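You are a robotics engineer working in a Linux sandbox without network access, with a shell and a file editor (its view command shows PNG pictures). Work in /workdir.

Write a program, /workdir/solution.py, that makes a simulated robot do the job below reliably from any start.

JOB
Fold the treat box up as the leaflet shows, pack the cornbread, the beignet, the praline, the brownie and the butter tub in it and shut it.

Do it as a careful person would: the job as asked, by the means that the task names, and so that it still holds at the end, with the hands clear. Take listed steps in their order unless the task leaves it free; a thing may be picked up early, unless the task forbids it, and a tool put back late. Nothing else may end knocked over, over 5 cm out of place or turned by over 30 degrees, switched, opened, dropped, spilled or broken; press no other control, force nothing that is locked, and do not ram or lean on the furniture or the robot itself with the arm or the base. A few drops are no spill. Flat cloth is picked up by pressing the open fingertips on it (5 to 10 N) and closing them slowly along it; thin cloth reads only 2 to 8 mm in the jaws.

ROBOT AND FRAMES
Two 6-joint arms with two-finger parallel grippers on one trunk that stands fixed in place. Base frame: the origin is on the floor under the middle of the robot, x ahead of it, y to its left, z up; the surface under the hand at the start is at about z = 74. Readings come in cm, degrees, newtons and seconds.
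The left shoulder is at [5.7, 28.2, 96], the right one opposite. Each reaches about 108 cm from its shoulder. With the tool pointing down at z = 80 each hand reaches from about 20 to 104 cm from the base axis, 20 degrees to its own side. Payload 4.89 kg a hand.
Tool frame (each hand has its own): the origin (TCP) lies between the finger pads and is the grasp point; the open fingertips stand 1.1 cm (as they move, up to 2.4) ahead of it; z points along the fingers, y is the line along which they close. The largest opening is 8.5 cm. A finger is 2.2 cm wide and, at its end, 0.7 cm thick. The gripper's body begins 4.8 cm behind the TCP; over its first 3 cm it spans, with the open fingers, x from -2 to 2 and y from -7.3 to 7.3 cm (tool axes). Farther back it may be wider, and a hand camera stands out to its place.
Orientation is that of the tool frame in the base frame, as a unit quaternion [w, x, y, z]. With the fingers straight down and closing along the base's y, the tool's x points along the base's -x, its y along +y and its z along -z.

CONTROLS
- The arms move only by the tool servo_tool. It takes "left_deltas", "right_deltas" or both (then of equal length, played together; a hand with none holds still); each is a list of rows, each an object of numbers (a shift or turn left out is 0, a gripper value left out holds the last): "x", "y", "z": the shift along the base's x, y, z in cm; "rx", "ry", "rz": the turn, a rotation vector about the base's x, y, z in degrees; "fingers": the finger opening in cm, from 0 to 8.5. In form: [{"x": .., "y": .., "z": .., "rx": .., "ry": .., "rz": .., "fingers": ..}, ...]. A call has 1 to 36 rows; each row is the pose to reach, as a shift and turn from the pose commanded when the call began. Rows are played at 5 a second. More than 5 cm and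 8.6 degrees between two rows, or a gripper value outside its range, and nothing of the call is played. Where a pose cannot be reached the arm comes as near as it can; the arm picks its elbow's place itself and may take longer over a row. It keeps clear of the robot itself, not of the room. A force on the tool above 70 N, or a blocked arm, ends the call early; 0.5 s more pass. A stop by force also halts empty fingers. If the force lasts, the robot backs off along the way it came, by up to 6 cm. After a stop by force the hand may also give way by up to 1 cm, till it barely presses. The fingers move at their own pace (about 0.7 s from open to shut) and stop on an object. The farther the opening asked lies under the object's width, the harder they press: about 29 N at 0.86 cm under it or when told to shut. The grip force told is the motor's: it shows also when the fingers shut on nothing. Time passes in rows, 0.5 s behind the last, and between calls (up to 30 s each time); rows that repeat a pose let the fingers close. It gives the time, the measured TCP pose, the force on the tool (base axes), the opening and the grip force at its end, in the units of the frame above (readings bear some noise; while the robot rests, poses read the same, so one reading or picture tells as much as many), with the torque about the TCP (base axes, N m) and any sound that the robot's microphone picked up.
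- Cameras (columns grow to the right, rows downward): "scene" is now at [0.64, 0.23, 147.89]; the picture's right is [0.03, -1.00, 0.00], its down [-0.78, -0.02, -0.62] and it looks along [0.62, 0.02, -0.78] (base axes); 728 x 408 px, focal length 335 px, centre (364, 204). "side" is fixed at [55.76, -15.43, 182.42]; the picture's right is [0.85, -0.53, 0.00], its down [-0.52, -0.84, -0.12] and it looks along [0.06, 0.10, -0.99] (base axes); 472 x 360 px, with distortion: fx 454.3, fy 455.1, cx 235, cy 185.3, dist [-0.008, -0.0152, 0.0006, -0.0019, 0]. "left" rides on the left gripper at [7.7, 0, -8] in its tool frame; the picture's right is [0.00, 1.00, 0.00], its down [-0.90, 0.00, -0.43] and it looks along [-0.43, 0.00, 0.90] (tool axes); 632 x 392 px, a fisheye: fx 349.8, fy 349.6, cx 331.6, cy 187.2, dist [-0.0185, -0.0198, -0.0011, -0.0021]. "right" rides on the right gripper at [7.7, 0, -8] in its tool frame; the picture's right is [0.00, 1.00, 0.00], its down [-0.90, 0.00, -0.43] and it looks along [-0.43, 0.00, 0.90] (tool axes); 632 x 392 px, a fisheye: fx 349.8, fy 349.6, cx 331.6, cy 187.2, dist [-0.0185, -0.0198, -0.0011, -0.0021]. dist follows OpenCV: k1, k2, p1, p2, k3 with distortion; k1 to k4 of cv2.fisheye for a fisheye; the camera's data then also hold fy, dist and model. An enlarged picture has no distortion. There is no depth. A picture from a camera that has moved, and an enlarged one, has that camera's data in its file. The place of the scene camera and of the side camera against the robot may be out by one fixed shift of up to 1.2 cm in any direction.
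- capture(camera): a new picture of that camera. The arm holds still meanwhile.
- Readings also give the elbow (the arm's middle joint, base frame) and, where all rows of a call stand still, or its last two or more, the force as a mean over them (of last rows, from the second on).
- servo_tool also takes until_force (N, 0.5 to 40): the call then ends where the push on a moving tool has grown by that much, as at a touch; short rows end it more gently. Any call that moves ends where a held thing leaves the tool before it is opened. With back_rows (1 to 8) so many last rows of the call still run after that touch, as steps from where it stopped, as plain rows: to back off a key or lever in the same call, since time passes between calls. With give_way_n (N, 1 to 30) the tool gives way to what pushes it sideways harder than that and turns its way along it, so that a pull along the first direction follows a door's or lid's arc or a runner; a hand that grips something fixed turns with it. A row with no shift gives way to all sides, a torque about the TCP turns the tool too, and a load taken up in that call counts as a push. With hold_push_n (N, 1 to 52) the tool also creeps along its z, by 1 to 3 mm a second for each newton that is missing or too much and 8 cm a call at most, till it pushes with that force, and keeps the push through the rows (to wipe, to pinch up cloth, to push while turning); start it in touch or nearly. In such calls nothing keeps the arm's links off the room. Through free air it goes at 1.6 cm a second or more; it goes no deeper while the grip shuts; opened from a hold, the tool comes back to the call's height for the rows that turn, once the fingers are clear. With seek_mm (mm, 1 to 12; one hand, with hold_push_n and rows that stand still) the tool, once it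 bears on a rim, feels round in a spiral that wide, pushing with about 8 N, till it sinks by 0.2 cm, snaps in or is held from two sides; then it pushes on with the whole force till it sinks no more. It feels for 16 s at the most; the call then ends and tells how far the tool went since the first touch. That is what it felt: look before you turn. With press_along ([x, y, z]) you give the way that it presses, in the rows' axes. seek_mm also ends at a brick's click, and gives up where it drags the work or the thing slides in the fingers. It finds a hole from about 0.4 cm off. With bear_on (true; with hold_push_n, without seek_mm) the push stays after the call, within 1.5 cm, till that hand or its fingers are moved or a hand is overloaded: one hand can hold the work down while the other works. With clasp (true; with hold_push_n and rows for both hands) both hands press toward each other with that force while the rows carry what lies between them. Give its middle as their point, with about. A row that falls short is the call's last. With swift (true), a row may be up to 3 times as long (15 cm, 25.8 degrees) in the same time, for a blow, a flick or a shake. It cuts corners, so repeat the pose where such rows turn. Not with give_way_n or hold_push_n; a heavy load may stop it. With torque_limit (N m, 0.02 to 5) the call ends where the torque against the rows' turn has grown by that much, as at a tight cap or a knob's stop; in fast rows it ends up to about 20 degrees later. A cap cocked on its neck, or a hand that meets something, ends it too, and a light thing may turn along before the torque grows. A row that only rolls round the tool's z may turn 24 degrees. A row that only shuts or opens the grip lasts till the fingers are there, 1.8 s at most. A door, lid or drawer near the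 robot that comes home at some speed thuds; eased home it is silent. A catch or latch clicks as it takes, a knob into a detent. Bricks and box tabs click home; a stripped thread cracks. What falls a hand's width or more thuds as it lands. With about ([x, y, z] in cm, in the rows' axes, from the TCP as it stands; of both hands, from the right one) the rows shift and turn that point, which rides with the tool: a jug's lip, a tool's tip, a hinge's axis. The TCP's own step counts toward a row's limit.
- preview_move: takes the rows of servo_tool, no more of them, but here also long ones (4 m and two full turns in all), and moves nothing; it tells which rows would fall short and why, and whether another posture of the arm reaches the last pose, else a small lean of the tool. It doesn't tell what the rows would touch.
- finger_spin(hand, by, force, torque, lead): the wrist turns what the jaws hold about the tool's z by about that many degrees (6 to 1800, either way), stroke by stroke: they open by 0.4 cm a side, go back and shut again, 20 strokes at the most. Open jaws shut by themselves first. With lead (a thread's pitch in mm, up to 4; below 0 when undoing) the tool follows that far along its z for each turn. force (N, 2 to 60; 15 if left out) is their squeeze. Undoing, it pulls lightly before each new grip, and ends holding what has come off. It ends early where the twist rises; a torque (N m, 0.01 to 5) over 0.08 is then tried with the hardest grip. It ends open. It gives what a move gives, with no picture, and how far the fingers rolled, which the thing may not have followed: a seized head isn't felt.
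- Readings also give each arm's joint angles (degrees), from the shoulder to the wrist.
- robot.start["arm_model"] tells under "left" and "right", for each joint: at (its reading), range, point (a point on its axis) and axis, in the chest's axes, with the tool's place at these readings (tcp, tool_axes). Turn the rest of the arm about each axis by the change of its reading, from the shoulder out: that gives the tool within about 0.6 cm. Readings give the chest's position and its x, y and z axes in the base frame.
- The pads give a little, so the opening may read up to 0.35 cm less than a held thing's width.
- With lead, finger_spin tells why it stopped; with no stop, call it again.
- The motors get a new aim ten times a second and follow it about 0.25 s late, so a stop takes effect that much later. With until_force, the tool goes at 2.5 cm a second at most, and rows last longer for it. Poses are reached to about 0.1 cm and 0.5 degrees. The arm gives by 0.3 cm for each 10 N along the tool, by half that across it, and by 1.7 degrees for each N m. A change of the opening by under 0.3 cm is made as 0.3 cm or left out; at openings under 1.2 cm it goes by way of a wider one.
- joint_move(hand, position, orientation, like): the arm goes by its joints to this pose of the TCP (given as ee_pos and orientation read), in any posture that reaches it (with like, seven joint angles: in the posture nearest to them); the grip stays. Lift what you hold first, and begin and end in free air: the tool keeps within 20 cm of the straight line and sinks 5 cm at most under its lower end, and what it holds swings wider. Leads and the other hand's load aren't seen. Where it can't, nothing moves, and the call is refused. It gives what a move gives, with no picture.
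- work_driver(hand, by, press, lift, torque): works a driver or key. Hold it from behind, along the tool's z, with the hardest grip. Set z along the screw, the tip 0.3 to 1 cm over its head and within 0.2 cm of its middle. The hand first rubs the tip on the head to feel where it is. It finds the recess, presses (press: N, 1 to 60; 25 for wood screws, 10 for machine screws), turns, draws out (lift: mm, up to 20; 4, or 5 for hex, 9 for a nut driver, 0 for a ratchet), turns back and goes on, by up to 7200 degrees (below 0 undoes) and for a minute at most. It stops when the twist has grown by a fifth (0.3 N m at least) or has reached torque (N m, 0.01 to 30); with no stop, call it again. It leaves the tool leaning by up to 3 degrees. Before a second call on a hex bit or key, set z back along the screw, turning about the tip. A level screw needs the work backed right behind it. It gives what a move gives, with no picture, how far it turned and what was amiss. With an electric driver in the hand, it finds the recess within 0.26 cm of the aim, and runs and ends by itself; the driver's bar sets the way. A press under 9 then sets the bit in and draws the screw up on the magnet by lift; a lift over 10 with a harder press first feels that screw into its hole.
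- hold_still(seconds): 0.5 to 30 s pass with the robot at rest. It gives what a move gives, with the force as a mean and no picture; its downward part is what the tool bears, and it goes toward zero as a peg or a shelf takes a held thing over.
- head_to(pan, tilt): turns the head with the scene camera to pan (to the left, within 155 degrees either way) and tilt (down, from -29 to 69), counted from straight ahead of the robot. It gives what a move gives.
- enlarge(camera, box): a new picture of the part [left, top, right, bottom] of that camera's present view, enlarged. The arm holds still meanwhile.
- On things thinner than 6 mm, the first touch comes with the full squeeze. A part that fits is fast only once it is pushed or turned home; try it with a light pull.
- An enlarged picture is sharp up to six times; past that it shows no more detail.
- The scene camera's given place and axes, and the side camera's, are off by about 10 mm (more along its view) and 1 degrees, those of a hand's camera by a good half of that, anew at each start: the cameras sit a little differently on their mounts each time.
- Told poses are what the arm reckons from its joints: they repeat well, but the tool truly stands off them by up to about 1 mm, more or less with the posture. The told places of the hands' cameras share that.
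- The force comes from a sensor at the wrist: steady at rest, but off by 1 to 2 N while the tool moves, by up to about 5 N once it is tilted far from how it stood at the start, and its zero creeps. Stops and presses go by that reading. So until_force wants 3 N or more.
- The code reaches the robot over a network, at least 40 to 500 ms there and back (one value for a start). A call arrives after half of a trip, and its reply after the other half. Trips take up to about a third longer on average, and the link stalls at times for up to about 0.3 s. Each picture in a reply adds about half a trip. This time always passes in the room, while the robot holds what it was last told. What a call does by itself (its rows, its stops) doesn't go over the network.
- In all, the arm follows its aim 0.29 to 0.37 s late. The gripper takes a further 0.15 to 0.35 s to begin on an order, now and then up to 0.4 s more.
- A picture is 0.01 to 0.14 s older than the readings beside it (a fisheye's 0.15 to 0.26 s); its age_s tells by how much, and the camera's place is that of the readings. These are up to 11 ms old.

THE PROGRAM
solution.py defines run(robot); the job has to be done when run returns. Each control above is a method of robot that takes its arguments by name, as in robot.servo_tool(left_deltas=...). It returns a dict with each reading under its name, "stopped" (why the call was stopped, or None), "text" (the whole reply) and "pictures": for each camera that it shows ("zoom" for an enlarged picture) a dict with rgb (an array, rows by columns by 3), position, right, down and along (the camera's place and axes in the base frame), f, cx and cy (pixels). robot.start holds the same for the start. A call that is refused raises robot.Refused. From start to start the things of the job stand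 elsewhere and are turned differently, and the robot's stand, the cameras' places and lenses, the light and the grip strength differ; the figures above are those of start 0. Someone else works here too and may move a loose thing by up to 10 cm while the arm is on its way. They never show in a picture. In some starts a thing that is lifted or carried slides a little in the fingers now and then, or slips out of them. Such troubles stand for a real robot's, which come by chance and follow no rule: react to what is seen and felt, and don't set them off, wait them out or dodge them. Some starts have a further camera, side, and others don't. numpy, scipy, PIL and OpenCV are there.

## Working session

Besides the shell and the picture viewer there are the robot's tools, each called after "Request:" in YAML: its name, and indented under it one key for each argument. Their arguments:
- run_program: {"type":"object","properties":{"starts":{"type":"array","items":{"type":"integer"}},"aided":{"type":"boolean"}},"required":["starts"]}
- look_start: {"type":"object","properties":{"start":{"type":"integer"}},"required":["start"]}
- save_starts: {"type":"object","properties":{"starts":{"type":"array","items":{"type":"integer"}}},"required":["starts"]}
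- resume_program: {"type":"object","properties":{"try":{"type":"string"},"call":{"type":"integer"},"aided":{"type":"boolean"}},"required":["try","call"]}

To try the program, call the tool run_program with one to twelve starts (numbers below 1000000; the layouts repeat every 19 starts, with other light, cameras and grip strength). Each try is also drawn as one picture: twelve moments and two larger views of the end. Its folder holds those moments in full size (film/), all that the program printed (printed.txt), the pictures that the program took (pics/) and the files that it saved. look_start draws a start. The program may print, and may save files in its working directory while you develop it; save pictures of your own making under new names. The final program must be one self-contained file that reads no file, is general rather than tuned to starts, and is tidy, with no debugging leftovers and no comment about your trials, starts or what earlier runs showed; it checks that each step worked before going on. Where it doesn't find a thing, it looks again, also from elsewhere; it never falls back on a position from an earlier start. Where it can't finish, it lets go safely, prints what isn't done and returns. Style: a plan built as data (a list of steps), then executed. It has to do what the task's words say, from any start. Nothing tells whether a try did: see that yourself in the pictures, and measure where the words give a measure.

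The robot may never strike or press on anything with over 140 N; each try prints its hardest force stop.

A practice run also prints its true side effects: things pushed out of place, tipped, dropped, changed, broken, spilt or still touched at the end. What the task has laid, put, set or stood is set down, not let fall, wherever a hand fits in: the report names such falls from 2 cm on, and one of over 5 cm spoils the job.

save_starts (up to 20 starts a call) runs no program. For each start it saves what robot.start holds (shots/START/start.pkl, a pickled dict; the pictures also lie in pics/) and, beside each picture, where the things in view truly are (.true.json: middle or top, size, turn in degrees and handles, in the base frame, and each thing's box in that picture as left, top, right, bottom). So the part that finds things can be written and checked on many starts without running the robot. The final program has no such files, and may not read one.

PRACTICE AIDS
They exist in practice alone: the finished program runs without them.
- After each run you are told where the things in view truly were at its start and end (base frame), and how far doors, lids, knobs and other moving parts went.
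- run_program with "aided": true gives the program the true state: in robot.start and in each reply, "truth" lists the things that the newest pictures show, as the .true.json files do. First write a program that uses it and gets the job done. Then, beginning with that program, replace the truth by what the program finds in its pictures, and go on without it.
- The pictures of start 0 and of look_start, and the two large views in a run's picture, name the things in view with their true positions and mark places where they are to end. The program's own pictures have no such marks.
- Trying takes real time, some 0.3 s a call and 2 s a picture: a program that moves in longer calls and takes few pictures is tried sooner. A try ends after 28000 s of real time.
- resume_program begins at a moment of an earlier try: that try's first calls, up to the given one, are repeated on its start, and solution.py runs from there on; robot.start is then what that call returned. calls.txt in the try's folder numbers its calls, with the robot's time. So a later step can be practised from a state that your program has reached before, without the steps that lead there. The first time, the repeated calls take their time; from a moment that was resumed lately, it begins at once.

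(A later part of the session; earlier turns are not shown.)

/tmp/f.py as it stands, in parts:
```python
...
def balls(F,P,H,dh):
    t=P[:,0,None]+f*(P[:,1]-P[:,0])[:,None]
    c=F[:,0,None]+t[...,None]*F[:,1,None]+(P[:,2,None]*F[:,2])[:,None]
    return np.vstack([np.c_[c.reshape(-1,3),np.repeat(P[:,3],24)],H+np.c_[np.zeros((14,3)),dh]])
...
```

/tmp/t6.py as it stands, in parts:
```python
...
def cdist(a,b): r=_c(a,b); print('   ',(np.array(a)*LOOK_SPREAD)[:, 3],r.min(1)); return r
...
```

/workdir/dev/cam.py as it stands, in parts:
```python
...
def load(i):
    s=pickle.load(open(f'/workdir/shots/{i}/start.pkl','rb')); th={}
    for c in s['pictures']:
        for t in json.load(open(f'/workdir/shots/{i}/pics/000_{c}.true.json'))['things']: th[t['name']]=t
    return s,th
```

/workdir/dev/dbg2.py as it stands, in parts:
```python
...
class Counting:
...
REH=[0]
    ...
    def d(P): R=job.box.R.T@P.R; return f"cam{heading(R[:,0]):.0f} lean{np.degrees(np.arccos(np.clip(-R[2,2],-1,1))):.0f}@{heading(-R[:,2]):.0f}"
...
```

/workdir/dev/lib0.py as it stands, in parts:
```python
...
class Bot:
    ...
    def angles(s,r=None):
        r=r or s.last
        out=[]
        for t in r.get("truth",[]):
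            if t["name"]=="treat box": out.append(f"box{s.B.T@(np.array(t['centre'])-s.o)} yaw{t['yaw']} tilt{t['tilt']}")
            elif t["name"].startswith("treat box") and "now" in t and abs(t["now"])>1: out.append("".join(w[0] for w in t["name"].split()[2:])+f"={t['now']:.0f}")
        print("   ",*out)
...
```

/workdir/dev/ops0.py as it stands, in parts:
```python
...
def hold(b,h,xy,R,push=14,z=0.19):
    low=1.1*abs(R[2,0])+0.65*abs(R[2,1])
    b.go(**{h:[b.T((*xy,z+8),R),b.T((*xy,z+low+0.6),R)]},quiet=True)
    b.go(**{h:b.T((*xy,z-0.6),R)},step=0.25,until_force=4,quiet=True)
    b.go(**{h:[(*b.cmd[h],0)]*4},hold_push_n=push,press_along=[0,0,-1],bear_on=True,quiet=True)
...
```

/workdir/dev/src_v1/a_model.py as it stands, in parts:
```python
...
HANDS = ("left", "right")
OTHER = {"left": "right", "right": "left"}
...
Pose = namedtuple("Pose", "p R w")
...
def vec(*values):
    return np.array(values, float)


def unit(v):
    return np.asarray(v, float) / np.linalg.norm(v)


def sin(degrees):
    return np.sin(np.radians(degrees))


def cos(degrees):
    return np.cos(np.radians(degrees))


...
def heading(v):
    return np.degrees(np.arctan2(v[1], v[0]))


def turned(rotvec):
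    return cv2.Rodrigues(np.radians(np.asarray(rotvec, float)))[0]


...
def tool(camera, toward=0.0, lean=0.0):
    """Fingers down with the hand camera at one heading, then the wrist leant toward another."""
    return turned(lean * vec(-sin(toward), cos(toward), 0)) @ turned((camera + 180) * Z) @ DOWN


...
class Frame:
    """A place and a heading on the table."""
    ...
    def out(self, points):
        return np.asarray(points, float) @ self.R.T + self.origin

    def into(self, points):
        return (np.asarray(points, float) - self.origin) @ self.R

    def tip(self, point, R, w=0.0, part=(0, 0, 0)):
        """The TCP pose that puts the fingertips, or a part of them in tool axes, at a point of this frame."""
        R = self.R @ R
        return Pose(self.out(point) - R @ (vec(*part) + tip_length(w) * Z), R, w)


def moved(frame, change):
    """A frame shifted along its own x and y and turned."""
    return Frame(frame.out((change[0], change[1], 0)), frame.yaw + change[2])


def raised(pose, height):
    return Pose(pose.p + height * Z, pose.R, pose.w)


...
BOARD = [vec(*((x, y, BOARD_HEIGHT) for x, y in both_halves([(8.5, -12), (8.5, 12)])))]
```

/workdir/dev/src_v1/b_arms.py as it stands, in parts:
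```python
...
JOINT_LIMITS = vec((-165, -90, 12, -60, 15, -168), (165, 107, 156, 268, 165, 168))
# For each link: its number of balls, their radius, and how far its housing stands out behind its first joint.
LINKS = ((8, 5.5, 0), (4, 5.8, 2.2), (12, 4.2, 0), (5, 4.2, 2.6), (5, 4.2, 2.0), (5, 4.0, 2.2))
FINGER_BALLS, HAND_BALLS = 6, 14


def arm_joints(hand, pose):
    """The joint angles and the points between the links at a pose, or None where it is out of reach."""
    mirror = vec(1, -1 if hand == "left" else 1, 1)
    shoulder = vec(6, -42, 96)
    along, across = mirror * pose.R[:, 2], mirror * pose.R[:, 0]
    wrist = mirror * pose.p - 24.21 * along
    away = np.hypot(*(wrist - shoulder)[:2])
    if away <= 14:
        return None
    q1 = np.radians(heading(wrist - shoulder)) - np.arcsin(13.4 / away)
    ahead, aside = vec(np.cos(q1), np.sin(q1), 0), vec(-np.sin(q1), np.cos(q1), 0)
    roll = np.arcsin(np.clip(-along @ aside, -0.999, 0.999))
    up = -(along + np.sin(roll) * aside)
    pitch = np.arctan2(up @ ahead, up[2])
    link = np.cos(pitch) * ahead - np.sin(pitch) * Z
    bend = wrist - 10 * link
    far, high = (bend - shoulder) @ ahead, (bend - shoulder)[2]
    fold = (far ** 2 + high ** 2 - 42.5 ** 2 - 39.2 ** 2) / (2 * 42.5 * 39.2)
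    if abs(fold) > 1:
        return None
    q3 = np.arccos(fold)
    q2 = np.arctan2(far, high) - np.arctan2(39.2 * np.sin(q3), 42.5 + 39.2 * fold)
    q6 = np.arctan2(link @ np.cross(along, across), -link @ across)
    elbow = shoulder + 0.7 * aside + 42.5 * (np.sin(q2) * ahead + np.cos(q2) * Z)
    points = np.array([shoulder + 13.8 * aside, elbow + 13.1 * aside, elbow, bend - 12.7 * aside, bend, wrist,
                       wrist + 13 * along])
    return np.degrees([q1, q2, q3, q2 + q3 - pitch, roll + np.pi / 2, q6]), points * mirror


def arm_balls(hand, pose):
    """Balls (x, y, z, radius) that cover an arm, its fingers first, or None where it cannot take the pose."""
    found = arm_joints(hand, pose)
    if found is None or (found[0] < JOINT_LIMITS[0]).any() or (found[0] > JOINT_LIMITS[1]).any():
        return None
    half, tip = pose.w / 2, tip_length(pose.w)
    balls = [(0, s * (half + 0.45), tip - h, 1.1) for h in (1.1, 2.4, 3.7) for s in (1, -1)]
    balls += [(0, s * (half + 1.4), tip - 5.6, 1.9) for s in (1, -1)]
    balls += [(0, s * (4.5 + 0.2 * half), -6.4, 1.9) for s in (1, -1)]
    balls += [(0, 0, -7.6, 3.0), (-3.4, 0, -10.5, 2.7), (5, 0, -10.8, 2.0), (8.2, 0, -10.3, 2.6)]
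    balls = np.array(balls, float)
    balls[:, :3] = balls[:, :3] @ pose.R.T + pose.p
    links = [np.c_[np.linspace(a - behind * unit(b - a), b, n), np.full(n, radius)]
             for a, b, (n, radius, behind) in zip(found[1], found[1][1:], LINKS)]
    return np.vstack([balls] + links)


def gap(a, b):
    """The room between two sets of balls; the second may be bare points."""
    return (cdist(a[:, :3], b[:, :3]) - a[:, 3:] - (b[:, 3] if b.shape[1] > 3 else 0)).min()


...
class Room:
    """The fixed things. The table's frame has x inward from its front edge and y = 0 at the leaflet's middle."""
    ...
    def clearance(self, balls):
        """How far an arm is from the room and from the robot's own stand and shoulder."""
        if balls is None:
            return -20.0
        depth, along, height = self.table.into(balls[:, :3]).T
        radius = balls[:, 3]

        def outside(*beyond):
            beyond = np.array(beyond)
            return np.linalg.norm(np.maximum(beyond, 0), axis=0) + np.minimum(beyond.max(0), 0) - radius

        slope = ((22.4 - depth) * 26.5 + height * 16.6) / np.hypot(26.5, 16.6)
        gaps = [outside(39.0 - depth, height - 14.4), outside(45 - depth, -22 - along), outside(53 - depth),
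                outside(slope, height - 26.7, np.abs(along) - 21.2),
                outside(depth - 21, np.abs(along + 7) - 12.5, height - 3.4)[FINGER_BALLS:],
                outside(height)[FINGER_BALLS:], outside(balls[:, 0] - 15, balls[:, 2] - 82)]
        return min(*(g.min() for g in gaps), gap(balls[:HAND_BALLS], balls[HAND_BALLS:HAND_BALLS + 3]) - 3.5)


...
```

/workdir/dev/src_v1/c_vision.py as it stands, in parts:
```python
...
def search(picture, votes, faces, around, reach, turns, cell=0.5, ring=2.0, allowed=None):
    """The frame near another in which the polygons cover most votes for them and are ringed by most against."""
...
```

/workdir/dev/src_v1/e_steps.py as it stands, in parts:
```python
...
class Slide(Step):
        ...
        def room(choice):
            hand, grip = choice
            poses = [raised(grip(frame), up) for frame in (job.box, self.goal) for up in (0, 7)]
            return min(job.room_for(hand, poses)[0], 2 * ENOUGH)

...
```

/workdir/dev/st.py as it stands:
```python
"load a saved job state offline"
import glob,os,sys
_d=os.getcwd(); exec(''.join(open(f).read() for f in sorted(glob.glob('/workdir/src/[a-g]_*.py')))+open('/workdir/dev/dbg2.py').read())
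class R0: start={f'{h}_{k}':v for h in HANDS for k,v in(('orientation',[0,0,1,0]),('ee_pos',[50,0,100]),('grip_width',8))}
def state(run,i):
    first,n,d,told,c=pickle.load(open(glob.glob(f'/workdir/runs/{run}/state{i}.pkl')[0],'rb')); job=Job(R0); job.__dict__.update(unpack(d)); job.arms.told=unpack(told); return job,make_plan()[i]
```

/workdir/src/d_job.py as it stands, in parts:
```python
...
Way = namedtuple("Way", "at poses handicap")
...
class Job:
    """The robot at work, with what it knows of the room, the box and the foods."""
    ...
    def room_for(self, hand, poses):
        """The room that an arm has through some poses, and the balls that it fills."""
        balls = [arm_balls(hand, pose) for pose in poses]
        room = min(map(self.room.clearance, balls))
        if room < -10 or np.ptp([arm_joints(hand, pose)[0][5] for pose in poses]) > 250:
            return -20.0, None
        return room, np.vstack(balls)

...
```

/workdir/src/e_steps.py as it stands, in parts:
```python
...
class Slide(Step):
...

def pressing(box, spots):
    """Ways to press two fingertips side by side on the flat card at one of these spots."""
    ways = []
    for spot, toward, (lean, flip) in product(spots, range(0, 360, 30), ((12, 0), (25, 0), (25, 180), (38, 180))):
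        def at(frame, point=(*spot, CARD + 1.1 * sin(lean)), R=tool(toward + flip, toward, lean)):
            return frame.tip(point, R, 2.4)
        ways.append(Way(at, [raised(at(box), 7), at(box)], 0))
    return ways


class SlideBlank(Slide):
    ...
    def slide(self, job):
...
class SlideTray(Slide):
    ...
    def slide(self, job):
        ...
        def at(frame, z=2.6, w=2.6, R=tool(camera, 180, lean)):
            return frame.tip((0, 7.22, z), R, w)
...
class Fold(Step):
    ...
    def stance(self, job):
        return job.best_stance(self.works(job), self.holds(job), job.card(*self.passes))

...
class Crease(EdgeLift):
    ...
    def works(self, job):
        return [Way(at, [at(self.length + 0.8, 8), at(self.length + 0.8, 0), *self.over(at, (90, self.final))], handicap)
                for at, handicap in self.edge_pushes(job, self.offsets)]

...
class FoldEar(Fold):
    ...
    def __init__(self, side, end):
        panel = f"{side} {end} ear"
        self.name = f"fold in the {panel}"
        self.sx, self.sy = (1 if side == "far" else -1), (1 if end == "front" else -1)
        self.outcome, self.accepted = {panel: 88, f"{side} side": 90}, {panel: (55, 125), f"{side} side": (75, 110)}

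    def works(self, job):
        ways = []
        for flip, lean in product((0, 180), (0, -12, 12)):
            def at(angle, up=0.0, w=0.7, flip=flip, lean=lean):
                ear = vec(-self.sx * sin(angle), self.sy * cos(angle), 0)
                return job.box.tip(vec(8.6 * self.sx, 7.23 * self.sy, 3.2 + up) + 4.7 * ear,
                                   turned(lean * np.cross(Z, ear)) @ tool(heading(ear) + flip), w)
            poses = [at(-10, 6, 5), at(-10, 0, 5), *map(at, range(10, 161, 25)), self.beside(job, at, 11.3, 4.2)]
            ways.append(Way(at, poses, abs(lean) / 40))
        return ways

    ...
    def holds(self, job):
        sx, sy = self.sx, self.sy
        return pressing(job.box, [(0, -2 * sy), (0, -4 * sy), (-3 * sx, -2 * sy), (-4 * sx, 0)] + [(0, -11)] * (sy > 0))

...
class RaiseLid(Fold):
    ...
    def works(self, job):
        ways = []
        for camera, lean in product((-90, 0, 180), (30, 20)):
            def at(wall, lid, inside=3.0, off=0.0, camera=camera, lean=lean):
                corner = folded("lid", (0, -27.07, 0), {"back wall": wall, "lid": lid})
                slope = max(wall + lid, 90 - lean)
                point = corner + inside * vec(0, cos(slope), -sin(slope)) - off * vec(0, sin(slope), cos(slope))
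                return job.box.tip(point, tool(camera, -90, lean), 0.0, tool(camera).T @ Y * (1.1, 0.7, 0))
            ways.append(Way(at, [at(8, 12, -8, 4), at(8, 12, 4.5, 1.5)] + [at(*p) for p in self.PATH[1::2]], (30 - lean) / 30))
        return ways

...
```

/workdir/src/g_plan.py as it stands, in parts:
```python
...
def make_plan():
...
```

```bash
cd /workdir; python3 - <<'E'
p='src/b_arms.py'; s=open(p).read()
s=s.replace('''# For each link: its number of balls, their radius, and how far its housing stands out behind its first joint.
LINKS = ((8, 5.5, 0), (4, 5.8, 2.2), (12, 4.2, 0), (5, 4.2, 2.6), (5, 4.2, 2.0), (5, 4.0, 2.2))
FINGER_BALLS, HAND_BALLS = 6, 14
''','''# The balls that the robot keeps apart: the link that they lie on, how far along it, and their radius.
LINK_BALLS = vec(*((link, along, radius) for link, (first, last, count, radius) in enumerate((
    (4.2, 13.5, 3, 8.9), (4, 39.4, 9, 5.6), (-2.3, 11.1, 4, 7.2), (1, 39, 10, 5.8), (0, 8.5, 3, 6.7), (-3.1, 10.2, 6, 4.1),
    (-3.3, 13, 7, 4.1))) for along in np.linspace(first, last, count)))
FINGER_BALLS, HAND_BALLS = 6, 14
''')
s=s.replace('''    points = np.array([shoulder + 13.8 * aside, elbow + 13.1 * aside, elbow, bend - 12.7 * aside, bend, wrist,
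                       wrist + 13 * along])
    return np.degrees([q1, q2, q3, q2 + q3 - pitch, roll + np.pi / 2, q6]), points * mirror
''','''    starts = [shoulder, shoulder + 13.8 * aside, elbow + 13.1 * aside, elbow - 1.6 * aside, bend - 12.7 * aside, bend, wrist]
    ways = [aside, (elbow - shoulder - 0.7 * aside) / 42.5, -aside, (bend - 12.7 * aside - elbow) / 39.2, aside, link, along]
    return np.degrees([q1, q2, q3, q2 + q3 - pitch, roll + np.pi / 2, q6]), np.array([starts, ways]) * mirror
''')
s=s.replace('"""The joint angles and the points between the links at a pose, or None where it is out of reach."""','"""The joint angles at a pose, and where the links begin and point; None where it is out of reach."""')
s=s.replace('''    links = [np.c_[np.linspace(a - behind * unit(b - a), b, n), np.full(n, radius)]
             for a, b, (n, radius, behind) in zip(found[1], found[1][1:], LINKS)]
    return np.vstack([balls] + links)
''','''    starts, ways = found[1][:, LINK_BALLS[:, 0].astype(int)]
    return np.vstack([balls, np.column_stack([starts + LINK_BALLS[:, 1:2] * ways, LINK_BALLS[:, 2]])])
''')
s=s.replace("        radius = balls[:, 3]\n","        radius = np.minimum(balls[:, 3], 4.5)\n")
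s=s.replace("gap(balls[:HAND_BALLS], balls[HAND_BALLS:HAND_BALLS + 3]) - 3.5)","gap(balls[:HAND_BALLS], balls[HAND_BALLS:HAND_BALLS + 5]))")
open(p,'w').write(s)
p='src/e_steps.py'; s=open(p).read()
s=s.replace("(-3 * sx, -2 * sy), (-4 * sx, 0)] + [(0, -11)] * (sy > 0))","(-3 * sx, -2 * sy), (-4 * sx, 0), (0, -11 * sy)])")
s=s.replace("at(8, 12, 4.5, 1.5)","at(8, 12, 3.6, 1.5)")
open(p,'w').write(s)
E
cat > /tmp/c.py <<'E'
exec(open('/workdir/dev/st.py').read()); import collections
S=pickle.load(open('/workdir/dev/meet2.pkl','rb')); G=collections.defaultdict(list)
nm=lambda i:'hand' if i<14 else ['ucap','up','elb','fore','w1','w2','w3'][int(LINK_BALLS[i-14,0])]
for h,p,Q,s in S:
    a,b=arm_balls(h,Pose(*p)),arm_balls(OTHER[h],Pose(*Q))
    if a is None or b is None: continue
    E=cdist(a[:,:3],b[:,:3])-a[:,3:]-b[:,3]; i,j=np.unravel_index(E.argmin(),E.shape); G[tuple(sorted((nm(i),nm(j))))].append(E.min())
for k,v in sorted(G.items(),key=lambda kv:-len(kv[1])): print(*k,len(v),np.percentile(v,(0,50,90,100)).round(1),end=' | ')
h,p,Q,s=S[0]; t=time.time()
r=Room(Frame((20,20,74),0))
for _ in range(1000): a=arm_balls(h,Pose(*p))
t1=time.time()
for _ in range(1000): r.clearance(a)
print(t1-t,time.time()-t1)
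for run in ('055_start3','055_start12','055_start16','055_start10','055_start2'):
    job,step=state(run,4); s=step.stance(job); print(run,s.hand,round(s.room,1),job.box.into(s.hold.poses[1].p).round(0))
E
OMP_NUM_THREADS=1 python3 /tmp/c.py; python3 - <<'E'
import pickle,re,collections
D=pickle.load(open('/workdir/runs/056_start3/meet.pkl','rb'))
print(collections.Counter(re.search(r'joint \d at its end',d[3]).group(0) for d in D if 'at its end' in d[3]))
E
python3 -c "
import pickle,glob
s=pickle.load(open(sorted(glob.glob('/workdir/shots/*/start.pkl'))[0],'rb'))
print([ (j['range']) for j in s['arm_model']['right']['joints']] if 'joints' in s['arm_model']['right'] else s['arm_model']['right'])"
```

```text
hand hand 172 [-5.2 -3.  -1.3 -0.7] | hand w3 100 [-5.9 -1.2  0.4  1.4] | hand w2 87 [-1.4 -0.1  0.7  1.4] | w2 w3 45 [-0.9 -0.4 -0.1 -0.1] | w1 w2 38 [-0.8 -0.4  0.1  0.2] | hand ucap 30 [-1.6 -0.9  0.6  1. ] | w3 w3 26 [-0.6 -0.3  0.   0.1] | hand w1 26 [-1.  -0.3  1.1  1.4] | up w3 18 [-1.  -0.5  0.5  1.2] | fore hand 15 [-1.7 -1.   0.4  1. ] | w2 w2 10 [-0.7 -0.4 -0.2 -0.2] | elb w3 5 [-0.6 -0.4  0.3  0.3] | ucap w3 3 [0.5 0.9 1.4 1.5] | fore w2 3 [-0.4 -0.2 -0.1 -0.1] | fore w3 3 [-0.4 -0.3 -0.3 -0.3] | ucap w2 2 [0.8 0.9 0.9 1. ] | up w2 2 [-0.6 -0.6 -0.6 -0.6] | 0.08136773109436035 0.07700252532958984
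   stance -0.1 left cam80 lean0@-180 hold [3. 2.] cam150 lean38@-30
055_start3 left -0.1 [4. 1. 3.]
   stance -0.4 left cam80 lean0@-180 hold [3. 2.] cam150 lean38@-30
055_start12 left -0.4 [4. 1. 3.]
   stance 1.0 left cam80 lean12@80 hold [0. 2.] cam-0 lean25@-0
055_start16 left 1.0 [1. 2. 3.]
   stance -0.6 left cam80 lean12@80 hold [4. 0.] cam-150 lean38@30
055_start10 left -0.6 [5. 1. 3.]
   stance -1.2 left cam80 lean0@-180 hold [ 4. -0.] cam180 lean38@-0
055_start2 left -1.2 [ 5. -0.  3.]
Counter({'joint 6 at its end': 45, 'joint 3 at its end': 9})
{'at': [12.22, 9.95, 0.0, 93.29, 103.23, 90.01, 12.26], 'range': [[-170.0, 170.0], [-95.0, 112.0], [0.0, 0.0], [2.0, 164.0], [-66.0, 273.0], [-170.0, 170.0], [-175.0, 175.0]], 'point': [[6.0, -42.0, 0.0], [3.08, -28.51, 0.0], [3.08, -28.51, 0.0], [13.03, -39.76, 41.86], [50.32, -31.68, 32.89], [47.63, -19.27, 32.89], [57.4, -17.15, 22.89]], 'axis': [[0.0, 0.0, 1.0], [-0.2117, 0.9773, 0.0], [0.0, 0.0, 0.0], [-0.2117, 0.9773, 0.0], [0.2117, -0.9773, 0.0], [-0.9773, -0.2117, 0.0], [0.0, -0.0001, -1.0]], 'slides': [False, False, False, False, False, False, False], 'tcp': [57.41, -17.15, 8.68], 'tool_axes': [[-1.0, 0.0006, 0.0], [0.0006, 1.0, -0.0001], [0.0, -0.0001, -1.0]]}
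```

```bash
cd /workdir; cat > /tmp/c.py <<'E'
exec(open('/workdir/dev/st.py').read()); REH[0]=1
for run in ('055_start3','055_start2','055_start14'):
  for i in (4,5,6,7):
    job,step=state(run,4); step=make_plan()[i]
    print(run,step.name,job.box.origin[:2].round(0),round(job.box.yaw))
    for h in HANDS:
        o=[]
        for w in step.works(job)[::3]:
            q=np.array([arm_joints(h,P)[0] for P in w.poses]); q6=np.unwrap(q[:,5],period=360)
            o.append(f"room{job.room_for(h,w.poses)[0]:.1f} q6 {q6[0]:.0f}..{q6[-2]:.0f} q3max{q[:,2].max():.0f}")
        print('   ',h,o)
E
OMP_NUM_THREADS=1 python3 /tmp/c.py
```

```text
055_start3 fold in the near back ear [ 36. -21.] -8
    left ['room-20.0 q6 137..301 q3max90', 'room4.5 q6 -43..121 q3max90']
    right ['room-20.0 q6 -81..-229 q3max166', 'room-20.0 q6 99..-49 q3max166']
055_start3 fold in the far back ear [ 36. -21.] -8
    left ['room6.5 q6 147..-27 q3max74', 'room-20.0 q6 -33..-207 q3max74']
    right ['room6.5 q6 -100..84 q3max147', 'room-20.0 q6 80..264 q3max147']
055_start3 fold in the near front ear [ 36. -21.] -8
    left ['room-20.0 q6 -36..-202 q3max115', 'room6.7 q6 144..-22 q3max115']
    right ['room-20.0 q6 126..281 q3max148', 'room6.7 q6 -54..101 q3max148']
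055_start3 fold in the far front ear [ 36. -21.] -8
    left ['room-0.0 q6 -68..110 q3max97', 'room-20.0 q6 112..290 q3max97']
    right ['room-0.0 q6 130..-48 q3max134', 'room-20.0 q6 -50..-228 q3max134']
055_start2 fold in the near back ear [ 39. -30.] -1
    left ['room-20.0 q6 144..310 q3max68', 'room6.9 q6 -36..130 q3max68']
    right ['room-20.0 q6 -112..-257 q3max164', 'room-20.0 q6 68..-77 q3max164']
055_start2 fold in the far back ear [ 39. -30.] -1Traceback (most recent call last):
  File "/tmp/c.py", line 9, in <module>
    q=np.array([arm_joints(h,P)[0] for P in w.poses]); q6=np.unwrap(q[:,5],period=360)
                ~~~~~~~~~~~~~~~^^^
TypeError: 'NoneType' object is not subscriptable
```

```bash
cd /workdir; python3 - <<'E'
p='src/b_arms.py'; s=open(p).read()
s=s.replace('''    (4.2, 13.5, 3, 8.9), (4, 39.4, 9, 5.6), (-2.3, 11.1, 4, 7.2), (1, 39, 10, 5.8), (0, 8.5, 3, 6.7), (-3.1, 10.2, 6, 4.1),
    (-3.3, 13, 7, 4.1)))''','''    (4.2, 13.5, 3, 9.6), (4, 39.4, 9, 6.2), (-2.3, 11.1, 4, 7.4), (1, 39, 10, 6.2), (0, 8.5, 3, 7.2), (-3.1, 10.2, 6, 4.5),
    (-3.3, 11, 6, 4.4)))''')
open(p,'w').write(s)
p='src/e_steps.py'; s=open(p).read()
s=s.replace('''def pressing(box, spots):''','''def pressing(box, spots, handicap=0.0):''').replace("ways.append(Way(at, [raised(at(box), 7), at(box)], 0))","ways.append(Way(at, [raised(at(box), 7), at(box)], handicap))")
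s=s.replace('''        return pressing(job.box, [(0, -2 * sy), (0, -4 * sy), (-3 * sx, -2 * sy), (-4 * sx, 0), (0, -11 * sy)])
''','''        return (pressing(job.box, [(0, -3 * sy), (-3 * sx, -2 * sy), (-4 * sx, 0)]) +
                pressing(job.box, [(0, -11 * sy), (-5 * sx, 11 * sy)], 0.2) + pressing(job.box, [(-4 * sx, 16 * sy)], 0.4))
''')
s=s.replace('''{panel: (55, 125), f"{side} side": (75, 110)}
''','''{panel: (55, 125), f"{side} side": (75, 110)}
        self.passes = [{panel: angle} for angle in (-30, 20, 60, 100)]
''')
open(p,'w').write(s)
E
cat > dev/map.py <<'E'
exec(open('/workdir/dev/st.py').read()); REH[0]=1
L=pickle.load(open('/workdir/dev/layouts.pkl','rb'))
def rooms(a):
    i,part,(depth,yaw,farther)=a
    job=Job(R0); job.room=Room(Frame(*L[i]['table'])); job.board=Frame(*L[i]['board']); plan=make_plan()
    sl=[p for p in plan if isinstance(p,Slide)]; slide=sl[part]
    if part:
        for f in sl[0].folds: job.angles.update(f.outcome)
    table=job.room.table; edge=table.into(job.board.out(BOARD[0]))[:,1].min()
    job.box=moved(table,(depth,min(edge,-17)-slide.beside-farther-0.12*abs(yaw),yaw)); o=[]
    for f in slide.folds:
        s=f.stance(job); o.append(f"{s.room:5.1f}{(s.hand or '-')[0]}"); job.angles.update(f.outcome)
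    return f"L{i} {a[2]} "+''.join(o)
from multiprocessing import Pool
with Pool(2) as p:
    for r in p.imap(rooms,list(product(eval(sys.argv[1]),[int(sys.argv[2])],eval(sys.argv[3])))): print(r,flush=True)
E
OMP_NUM_THREADS=1 python3 dev/map.py "(2,3,14,0)" 0 "[(17,0,0),(20,0,0),(15.5,-10,0),(18,-10,0),(17,-20,0),(19,10,0),(23,0,2)]"
```

```text
L2 (17, 0, 0)   2.0r  1.5l -2.5l  2.0r  0.7l  2.0l  0.6l  1.7l
L2 (20, 0, 0)   0.0r  2.0l -1.3l  2.0r  1.4l -0.3l  0.6l  1.7l
L2 (15.5, -10, 0)   2.0r  1.0l -2.8l  2.0r  1.3l  2.0l  1.3l  1.6l
L2 (18, -10, 0)   2.0r  1.9l -2.3l  2.0r  1.5l  0.8l -0.0l  1.6l
L2 (17, -20, 0)   2.0r  1.9l -2.4l  2.0r  1.8l  2.0l  0.6l  1.1l
L2 (19, 10, 0)   0.9l  1.9l -1.1l  2.0r  0.4r  2.0l  1.3l  1.7l
L2 (23, 0, 2)  -2.5l  2.0l -0.6l -0.2r  1.6l -0.9r -0.8l  1.7l
L3 (17, 0, 0)   2.0l  2.0l  0.5l  2.0r  2.0l  2.0l  0.6l  1.7l
L3 (20, 0, 0)   0.0l  2.0l  1.0l  2.0r  2.0l -0.3l  0.6l  1.7l
L3 (15.5, -10, 0)   2.0l  2.0l -0.7l  2.0r  2.0l  2.0l  1.2l  1.6l
L3 (18, -10, 0)   2.0r  2.0l  0.2l  2.0r  2.0l  0.7l -0.0l  1.7l
L3 (17, -20, 0)   2.0r  2.0l  0.8l  2.0r  2.0l  2.0l  0.5l  1.1l
L3 (19, 10, 0)   2.0l  2.0l -0.1l  2.0r  2.0l  2.0l  1.2l  1.7l
L3 (23, 0, 2)  -2.5l  2.0l  2.0r -0.2r  2.0l -0.9l -1.0l  1.7l
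L14 (17, 0, 0)   2.0l  2.0l  2.0r  2.0r  2.0l  2.0l  1.7l  1.7l
L14 (20, 0, 0)   0.0l  2.0l  2.0r  2.0r  2.0l -0.3l  1.6l  1.7l
L14 (15.5, -10, 0)   2.0l  2.0l  2.0l  2.0r  2.0l  2.0l  1.7l  1.7l
L14 (18, -10, 0)   2.0r  2.0l  2.0r  2.0r  2.0l  2.0l  1.7l  1.7l
L14 (17, -20, 0)   2.0l  2.0l  2.0l  2.0r  2.0l  2.0l  1.7l  1.7l
L14 (19, 10, 0)   2.0l  2.0l  2.0r  2.0r  2.0l  2.0l  1.7l  1.7l
L14 (23, 0, 2)  -2.5l  2.0l  2.0r -0.2r  2.0l -0.2l  1.7l  1.7l
L0 (17, 0, 0)  -0.4l  2.0l  1.9r-20.0-  1.9r  1.1l  1.1l  1.7l
L0 (20, 0, 0)  -2.6l  2.0l  2.0r-20.0-  0.8r -1.5l  1.1l  1.7l
L0 (15.5, -10, 0)  -0.5r  2.0l  1.9r  2.0r  2.0l  1.0l  1.7l  1.7l
L0 (18, -10, 0)  -0.3r  2.0l  2.0r-20.0-  2.0l -0.1l  0.2l  1.7l
L0 (17, -20, 0)   0.9r  2.0l  2.0r  2.0r  2.0l  0.2r  1.6l  1.1l
L0 (19, 10, 0)  -1.5l  2.0l  1.9r-20.0-  2.0l  1.2l  1.7l  1.7l
L0 (23, 0, 2)  -4.4l  2.0l  2.0r-20.0-  0.0r -1.3l  0.1l  1.7l
```

```bash
cd /workdir; python3 - <<'E'
p='src/e_steps.py'; s=open(p).read()
s=s.replace('''        for flip, lean in product((0, 180), (0, -12, 12)):
            def at(angle, up=0.0, w=0.7, flip=flip, lean=lean):
                ear = vec(-self.sx * sin(angle), self.sy * cos(angle), 0)
                return job.box.tip(vec(8.6 * self.sx, 7.23 * self.sy, 3.2 + up) + 4.7 * ear,
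                                   turned(lean * np.cross(Z, ear)) @ tool(heading(ear) + flip), w)
''','''        for flip, lean in product((0, 180), (0, 7, 13)):
            def at(angle, up=0.0, w=0.7, flip=flip, lean=lean):
                ear = vec(-self.sx * sin(angle), self.sy * cos(angle), 0)
                return job.box.tip(vec(8.6 * self.sx, 7.23 * self.sy, 3.2 + up) + 4.7 * ear,
                                   tool(heading(ear) + flip, heading(-self.sx * X), lean), w)
''')
open(p,'w').write(s)
E
OMP_NUM_THREADS=1 python3 dev/map.py "(2,10,3,0)" 0 "[(17,0,0),(19,0,0),(16,-10,0),(17,-20,0),(18,10,0),(16,-30,0)]"
```

```text
L2 (17, 0, 0)   2.0r  1.5l -0.7l  2.0r  1.4l  2.0l  0.6l  1.7l
L2 (19, 0, 0)   1.0r  1.8l  2.0r  2.0r  1.5l  1.8l  0.6l  1.7l
L2 (16, -10, 0)   2.0r  1.4l -3.1l  2.0r  1.4l  1.7l  1.3l  1.6l
L2 (17, -20, 0)   2.0r  1.9l -2.6l  2.0r  1.8l  2.0l  0.6l  1.1l
L2 (18, 10, 0)   1.6l  1.8l  2.0r  2.0r  1.4l  2.0l  1.3l  1.7l
L2 (16, -30, 0)   2.0r  2.0l -3.9l  2.0r  1.8l  2.0l  0.5l  0.8l
L10 (17, 0, 0)   2.0r  1.9l -0.7l  2.0r  1.5l  2.0l  1.7l  1.7l
L10 (19, 0, 0)   1.0r  2.0l  2.0r  2.0r  2.0l  2.0l  1.7l  1.7l
L10 (16, -10, 0)   2.0l  1.9l -2.7l  2.0r  1.5l  2.0l  2.0l  1.6l
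L10 (17, -20, 0)   2.0l  2.0l -2.2l  2.0r  1.8l  2.0l  2.0l  1.6l
L10 (18, 10, 0)   1.8l  1.9l  2.0r  2.0r  1.8r  2.0l  1.7l  1.7l
L10 (16, -30, 0)   2.0r  2.0l -3.4l  2.0r  2.0l  2.0l  1.3l  1.6l
L3 (17, 0, 0)   2.0l  2.0l  2.0r  2.0r  2.0l  2.0l  0.6l  1.7l
L3 (19, 0, 0)   1.0l  2.0l  1.9r  2.0r  2.0l  1.8l  0.6l  1.7l
L3 (16, -10, 0)   2.0l  2.0l  0.1l  2.0r  2.0l  1.7l  1.2l  1.6l
L3 (17, -20, 0)   2.0r  2.0l -0.1l  2.0r  2.0l  2.0l  0.5l  1.1l
L3 (18, 10, 0)   2.0l  2.0l  1.9r  2.0r  2.0l  2.0l  1.2l  1.7l
L3 (16, -30, 0)   2.0r  2.0l -0.5l  2.0r  2.0l  1.8l  0.5l  0.7l
L0 (17, 0, 0)  -0.4l  2.0l  1.9r  2.0r  0.2r  2.0l  1.1l  1.7l
L0 (19, 0, 0)  -1.7r  2.0l  2.0r  2.0r -0.2r  1.8l  1.1l  1.7l
L0 (16, -10, 0)  -0.5r  2.0l  1.9r  2.0r  2.0l  2.0l  1.7l  1.7l
L0 (17, -20, 0)   0.9r  2.0l  2.0r  2.0r  2.0l  1.0l  1.6l  1.1l
L0 (18, 10, 0)  -0.8l  2.0l  1.9r  2.0r  2.0l  2.0l  1.7l  1.7l
L0 (16, -30, 0)   2.0r  2.0l  2.0r  2.0r  2.0l  0.2r  1.0l  1.0l
```

```bash
cd /workdir; OMP_NUM_THREADS=1 python3 dev/map.py "(2,10,3,14,0)" 1 "[(17,0,0),(19,0,0),(16,-10,0),(19,-10,0),(17,-20,0),(17,10,0),(15,-30,0)]"
```

```text
L2 (17, 0, 0)   0.8l -1.4l  2.0r  1.5r  1.5r  1.5r
L2 (19, 0, 0)   0.8l -0.6l  2.0r  1.5r  1.5r  1.5r
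L2 (16, -10, 0)  -0.7l -3.0l -3.8l-20.0-  1.5r-20.0-
L2 (19, -10, 0)   0.7l -1.7l  2.0r  1.5r  1.5r  1.5r
L2 (17, -20, 0)  -0.4r -3.9l -4.3l-20.0--20.0--20.0-
L2 (17, 10, 0)   0.8l -0.4l  2.0r  1.5r  1.5r  1.5r
L2 (15, -30, 0)  -5.5l -6.5l -6.9l-20.0--20.0--20.0-
L10 (17, 0, 0)   0.8l -0.7l  2.0r  1.5r  1.5r  1.5r
L10 (19, 0, 0)   0.8l -0.1l  2.0r  1.5r  1.5r  1.5r
L10 (16, -10, 0)  -0.6r -2.1l -3.7l-20.0--20.0--20.0-
L10 (19, -10, 0)  -0.3r -1.5l  2.0r  1.5r  1.5r  1.5r
L10 (17, -20, 0)   0.2r -3.0l -4.4l-20.0--20.0--20.0-
L10 (17, 10, 0)   0.8l  0.4l  2.0r  1.5r  1.5r  1.5r
L10 (15, -30, 0)  -5.6l -5.6l -6.8l-20.0--20.0--20.0-
L3 (17, 0, 0)   1.1r  0.6l  2.0r  1.5r  1.5r  1.5r
L3 (19, 0, 0)   1.2r  1.2l  2.0r  1.5r  1.5r  1.5r
L3 (16, -10, 0)   2.0r  0.0l -3.3l-20.0--20.0--20.0-
L3 (19, -10, 0)   2.0r  0.6l  2.0r-20.0--20.0--20.0-
L3 (17, -20, 0)   2.0r -1.1l -2.3l-20.0--20.0--20.0-
L3 (17, 10, 0)   0.8l  1.3l  2.0r  1.5r  1.5r  1.5r
L3 (15, -30, 0)  -3.3l -4.2l -4.1l-20.0--20.0--20.0-
L14 (17, 0, 0)   1.8r  2.0r  2.0r  1.5r  1.5r  1.5r
L14 (19, 0, 0)   1.8r  2.0r  2.0r  1.5r  1.5r  1.5r
L14 (16, -10, 0)   2.0r  1.2l  2.0r-20.0--20.0-  1.5r
L14 (19, -10, 0)   2.0r  1.8r  2.0r  1.5r  1.5r  1.5r
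L14 (17, -20, 0)   2.0r  1.1l  2.0r-20.0--20.0--20.0-
L14 (17, 10, 0)   0.8l  2.0r  2.0r  1.5r  1.5r  1.5r
L14 (15, -30, 0)   2.0r -0.0l -0.9l -9.5l -9.1l-20.0-
L0 (17, 0, 0)  -4.1r  2.0r  2.0r-20.0--20.0--20.0-
L0 (19, 0, 0) -20.0-  2.0r  2.0r-20.0--20.0--20.0-
L0 (16, -10, 0)  -3.0r  2.0r  2.0r  1.5r  1.5r  1.5r
L0 (19, -10, 0)  -2.8r  2.0r  2.0r  1.5r-20.0--20.0-
L0 (17, -20, 0)  -1.7r  2.0r  2.0r  1.5r  1.5r  1.5r
L0 (17, 10, 0) -20.0-  2.0r  2.0r-20.0--20.0--20.0-
L0 (15, -30, 0)  -0.5r  2.0r  2.0r  1.5r  1.5r  1.5r
```

```bash
cd /workdir; OMP_NUM_THREADS=1 python3 dev/map.py "(2,10,3)" 1 "[(17,20,0),(14,20,0),(20,10,0),(22,10,0),(23,0,3),(14,30,0),(17,30,0),(11,35,0),(19,20,0)]";  OMP_NUM_THREADS=1 python3 dev/map.py "(0,)" 1 "[(13,-10,0),(13,-20,0),(11,-10,0),(15,-35,0),(17,-40,0),(13,-30,0),(11,0,0)]"
```

```text
L2 (17, 20, 0)  -1.8l  2.0r  2.0r  1.5r  1.5r  1.5r
L2 (14, 20, 0)   0.9l -0.1l  2.0r  1.5r  1.5r  1.5r
L2 (20, 10, 0)  -2.8r  0.3l  2.0r  1.5r  1.5r  1.5r
L2 (22, 10, 0)  -2.7r  2.0r  2.0r  1.5r  1.5r  1.5r
L2 (23, 0, 3)  -2.1r  0.4l  2.0r  0.7r  0.7r  0.7r
L2 (14, 30, 0)  -0.8l  2.0r  2.0r  1.5r  1.5r  1.5r
L2 (17, 30, 0)  -3.1l  2.0r  2.0r -0.4r  0.6r  1.0r
L2 (11, 35, 0)   0.9l  2.0r  2.0r  1.5r  1.5r  1.5r
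L2 (19, 20, 0)  -3.7r  2.0r  2.0r  1.5r  1.5r  1.5r
L10 (17, 20, 0)  -1.8l  2.0r  2.0r  1.5r  1.5r  1.5r
L10 (14, 20, 0)   0.9l -0.2l  2.0r  1.5r  1.5r  1.5r
L10 (20, 10, 0)  -2.2l  0.7l  2.0r  1.5r  1.5r  1.5r
L10 (22, 10, 0)  -2.5l  2.0l  2.0r  1.5r  1.5r  1.5r
L10 (23, 0, 3)  -2.1r  0.4l  2.0r  1.5r  1.5r  1.5r
L10 (14, 30, 0)  -0.8l  2.0r  2.0r  1.5r  1.5r  1.5r
L10 (17, 30, 0)  -3.1l  2.0r  2.0r -0.4r  0.6r  1.0r
L10 (11, 35, 0)   0.9l  2.0r  2.0r  1.5r  1.5r  1.5r
L10 (19, 20, 0)  -2.5l  2.0r  2.0r  1.5r  1.5r  1.5r
L3 (17, 20, 0)  -1.8l  2.0r  2.0r  1.5r  1.5r  1.5r
L3 (14, 20, 0)   0.9l  1.1l  2.0r  1.5r  1.5r  1.5r
L3 (20, 10, 0)  -2.2l  2.0r  2.0r  1.5r  1.5r  1.5r
L3 (22, 10, 0)  -2.5l  1.9r  2.0r  1.5r  1.5r  1.5r
L3 (23, 0, 3)  -2.1l  1.0l  2.0r  0.7r  0.7r  0.7r
L3 (14, 30, 0)  -0.8l  2.0r  2.0r  1.5r  1.5r  1.5r
L3 (17, 30, 0)  -3.1l  2.0r  2.0r -0.4r  0.6r  1.0r
L3 (11, 35, 0)   0.9l  2.0r  2.0r  1.5r  1.5r  1.5r
L3 (19, 20, 0)  -2.5l  2.0r  2.0r  1.5r  1.5r  1.5r
L0 (13, -10, 0)  -3.2r  2.0r  2.0r  1.5r  1.5r  1.5r
L0 (13, -20, 0)  -2.0r  2.0r  2.0r  1.5r  1.5r  1.5r
L0 (11, -10, 0)  -3.3r  2.0r  2.0r  1.5r  1.5r  1.5r
L0 (15, -35, 0)   0.3r  2.0r  2.0r  1.4r  1.4r  0.7r
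L0 (17, -40, 0)   1.3r  2.0r  2.0r -0.5r -0.5r -2.2r
L0 (13, -30, 0)  -0.6r  2.0r  2.0r  1.5r  1.5r  1.5r
L0 (11, 0, 0)  -3.2r  2.0r  2.0r  1.5r  1.5r-20.0-
```

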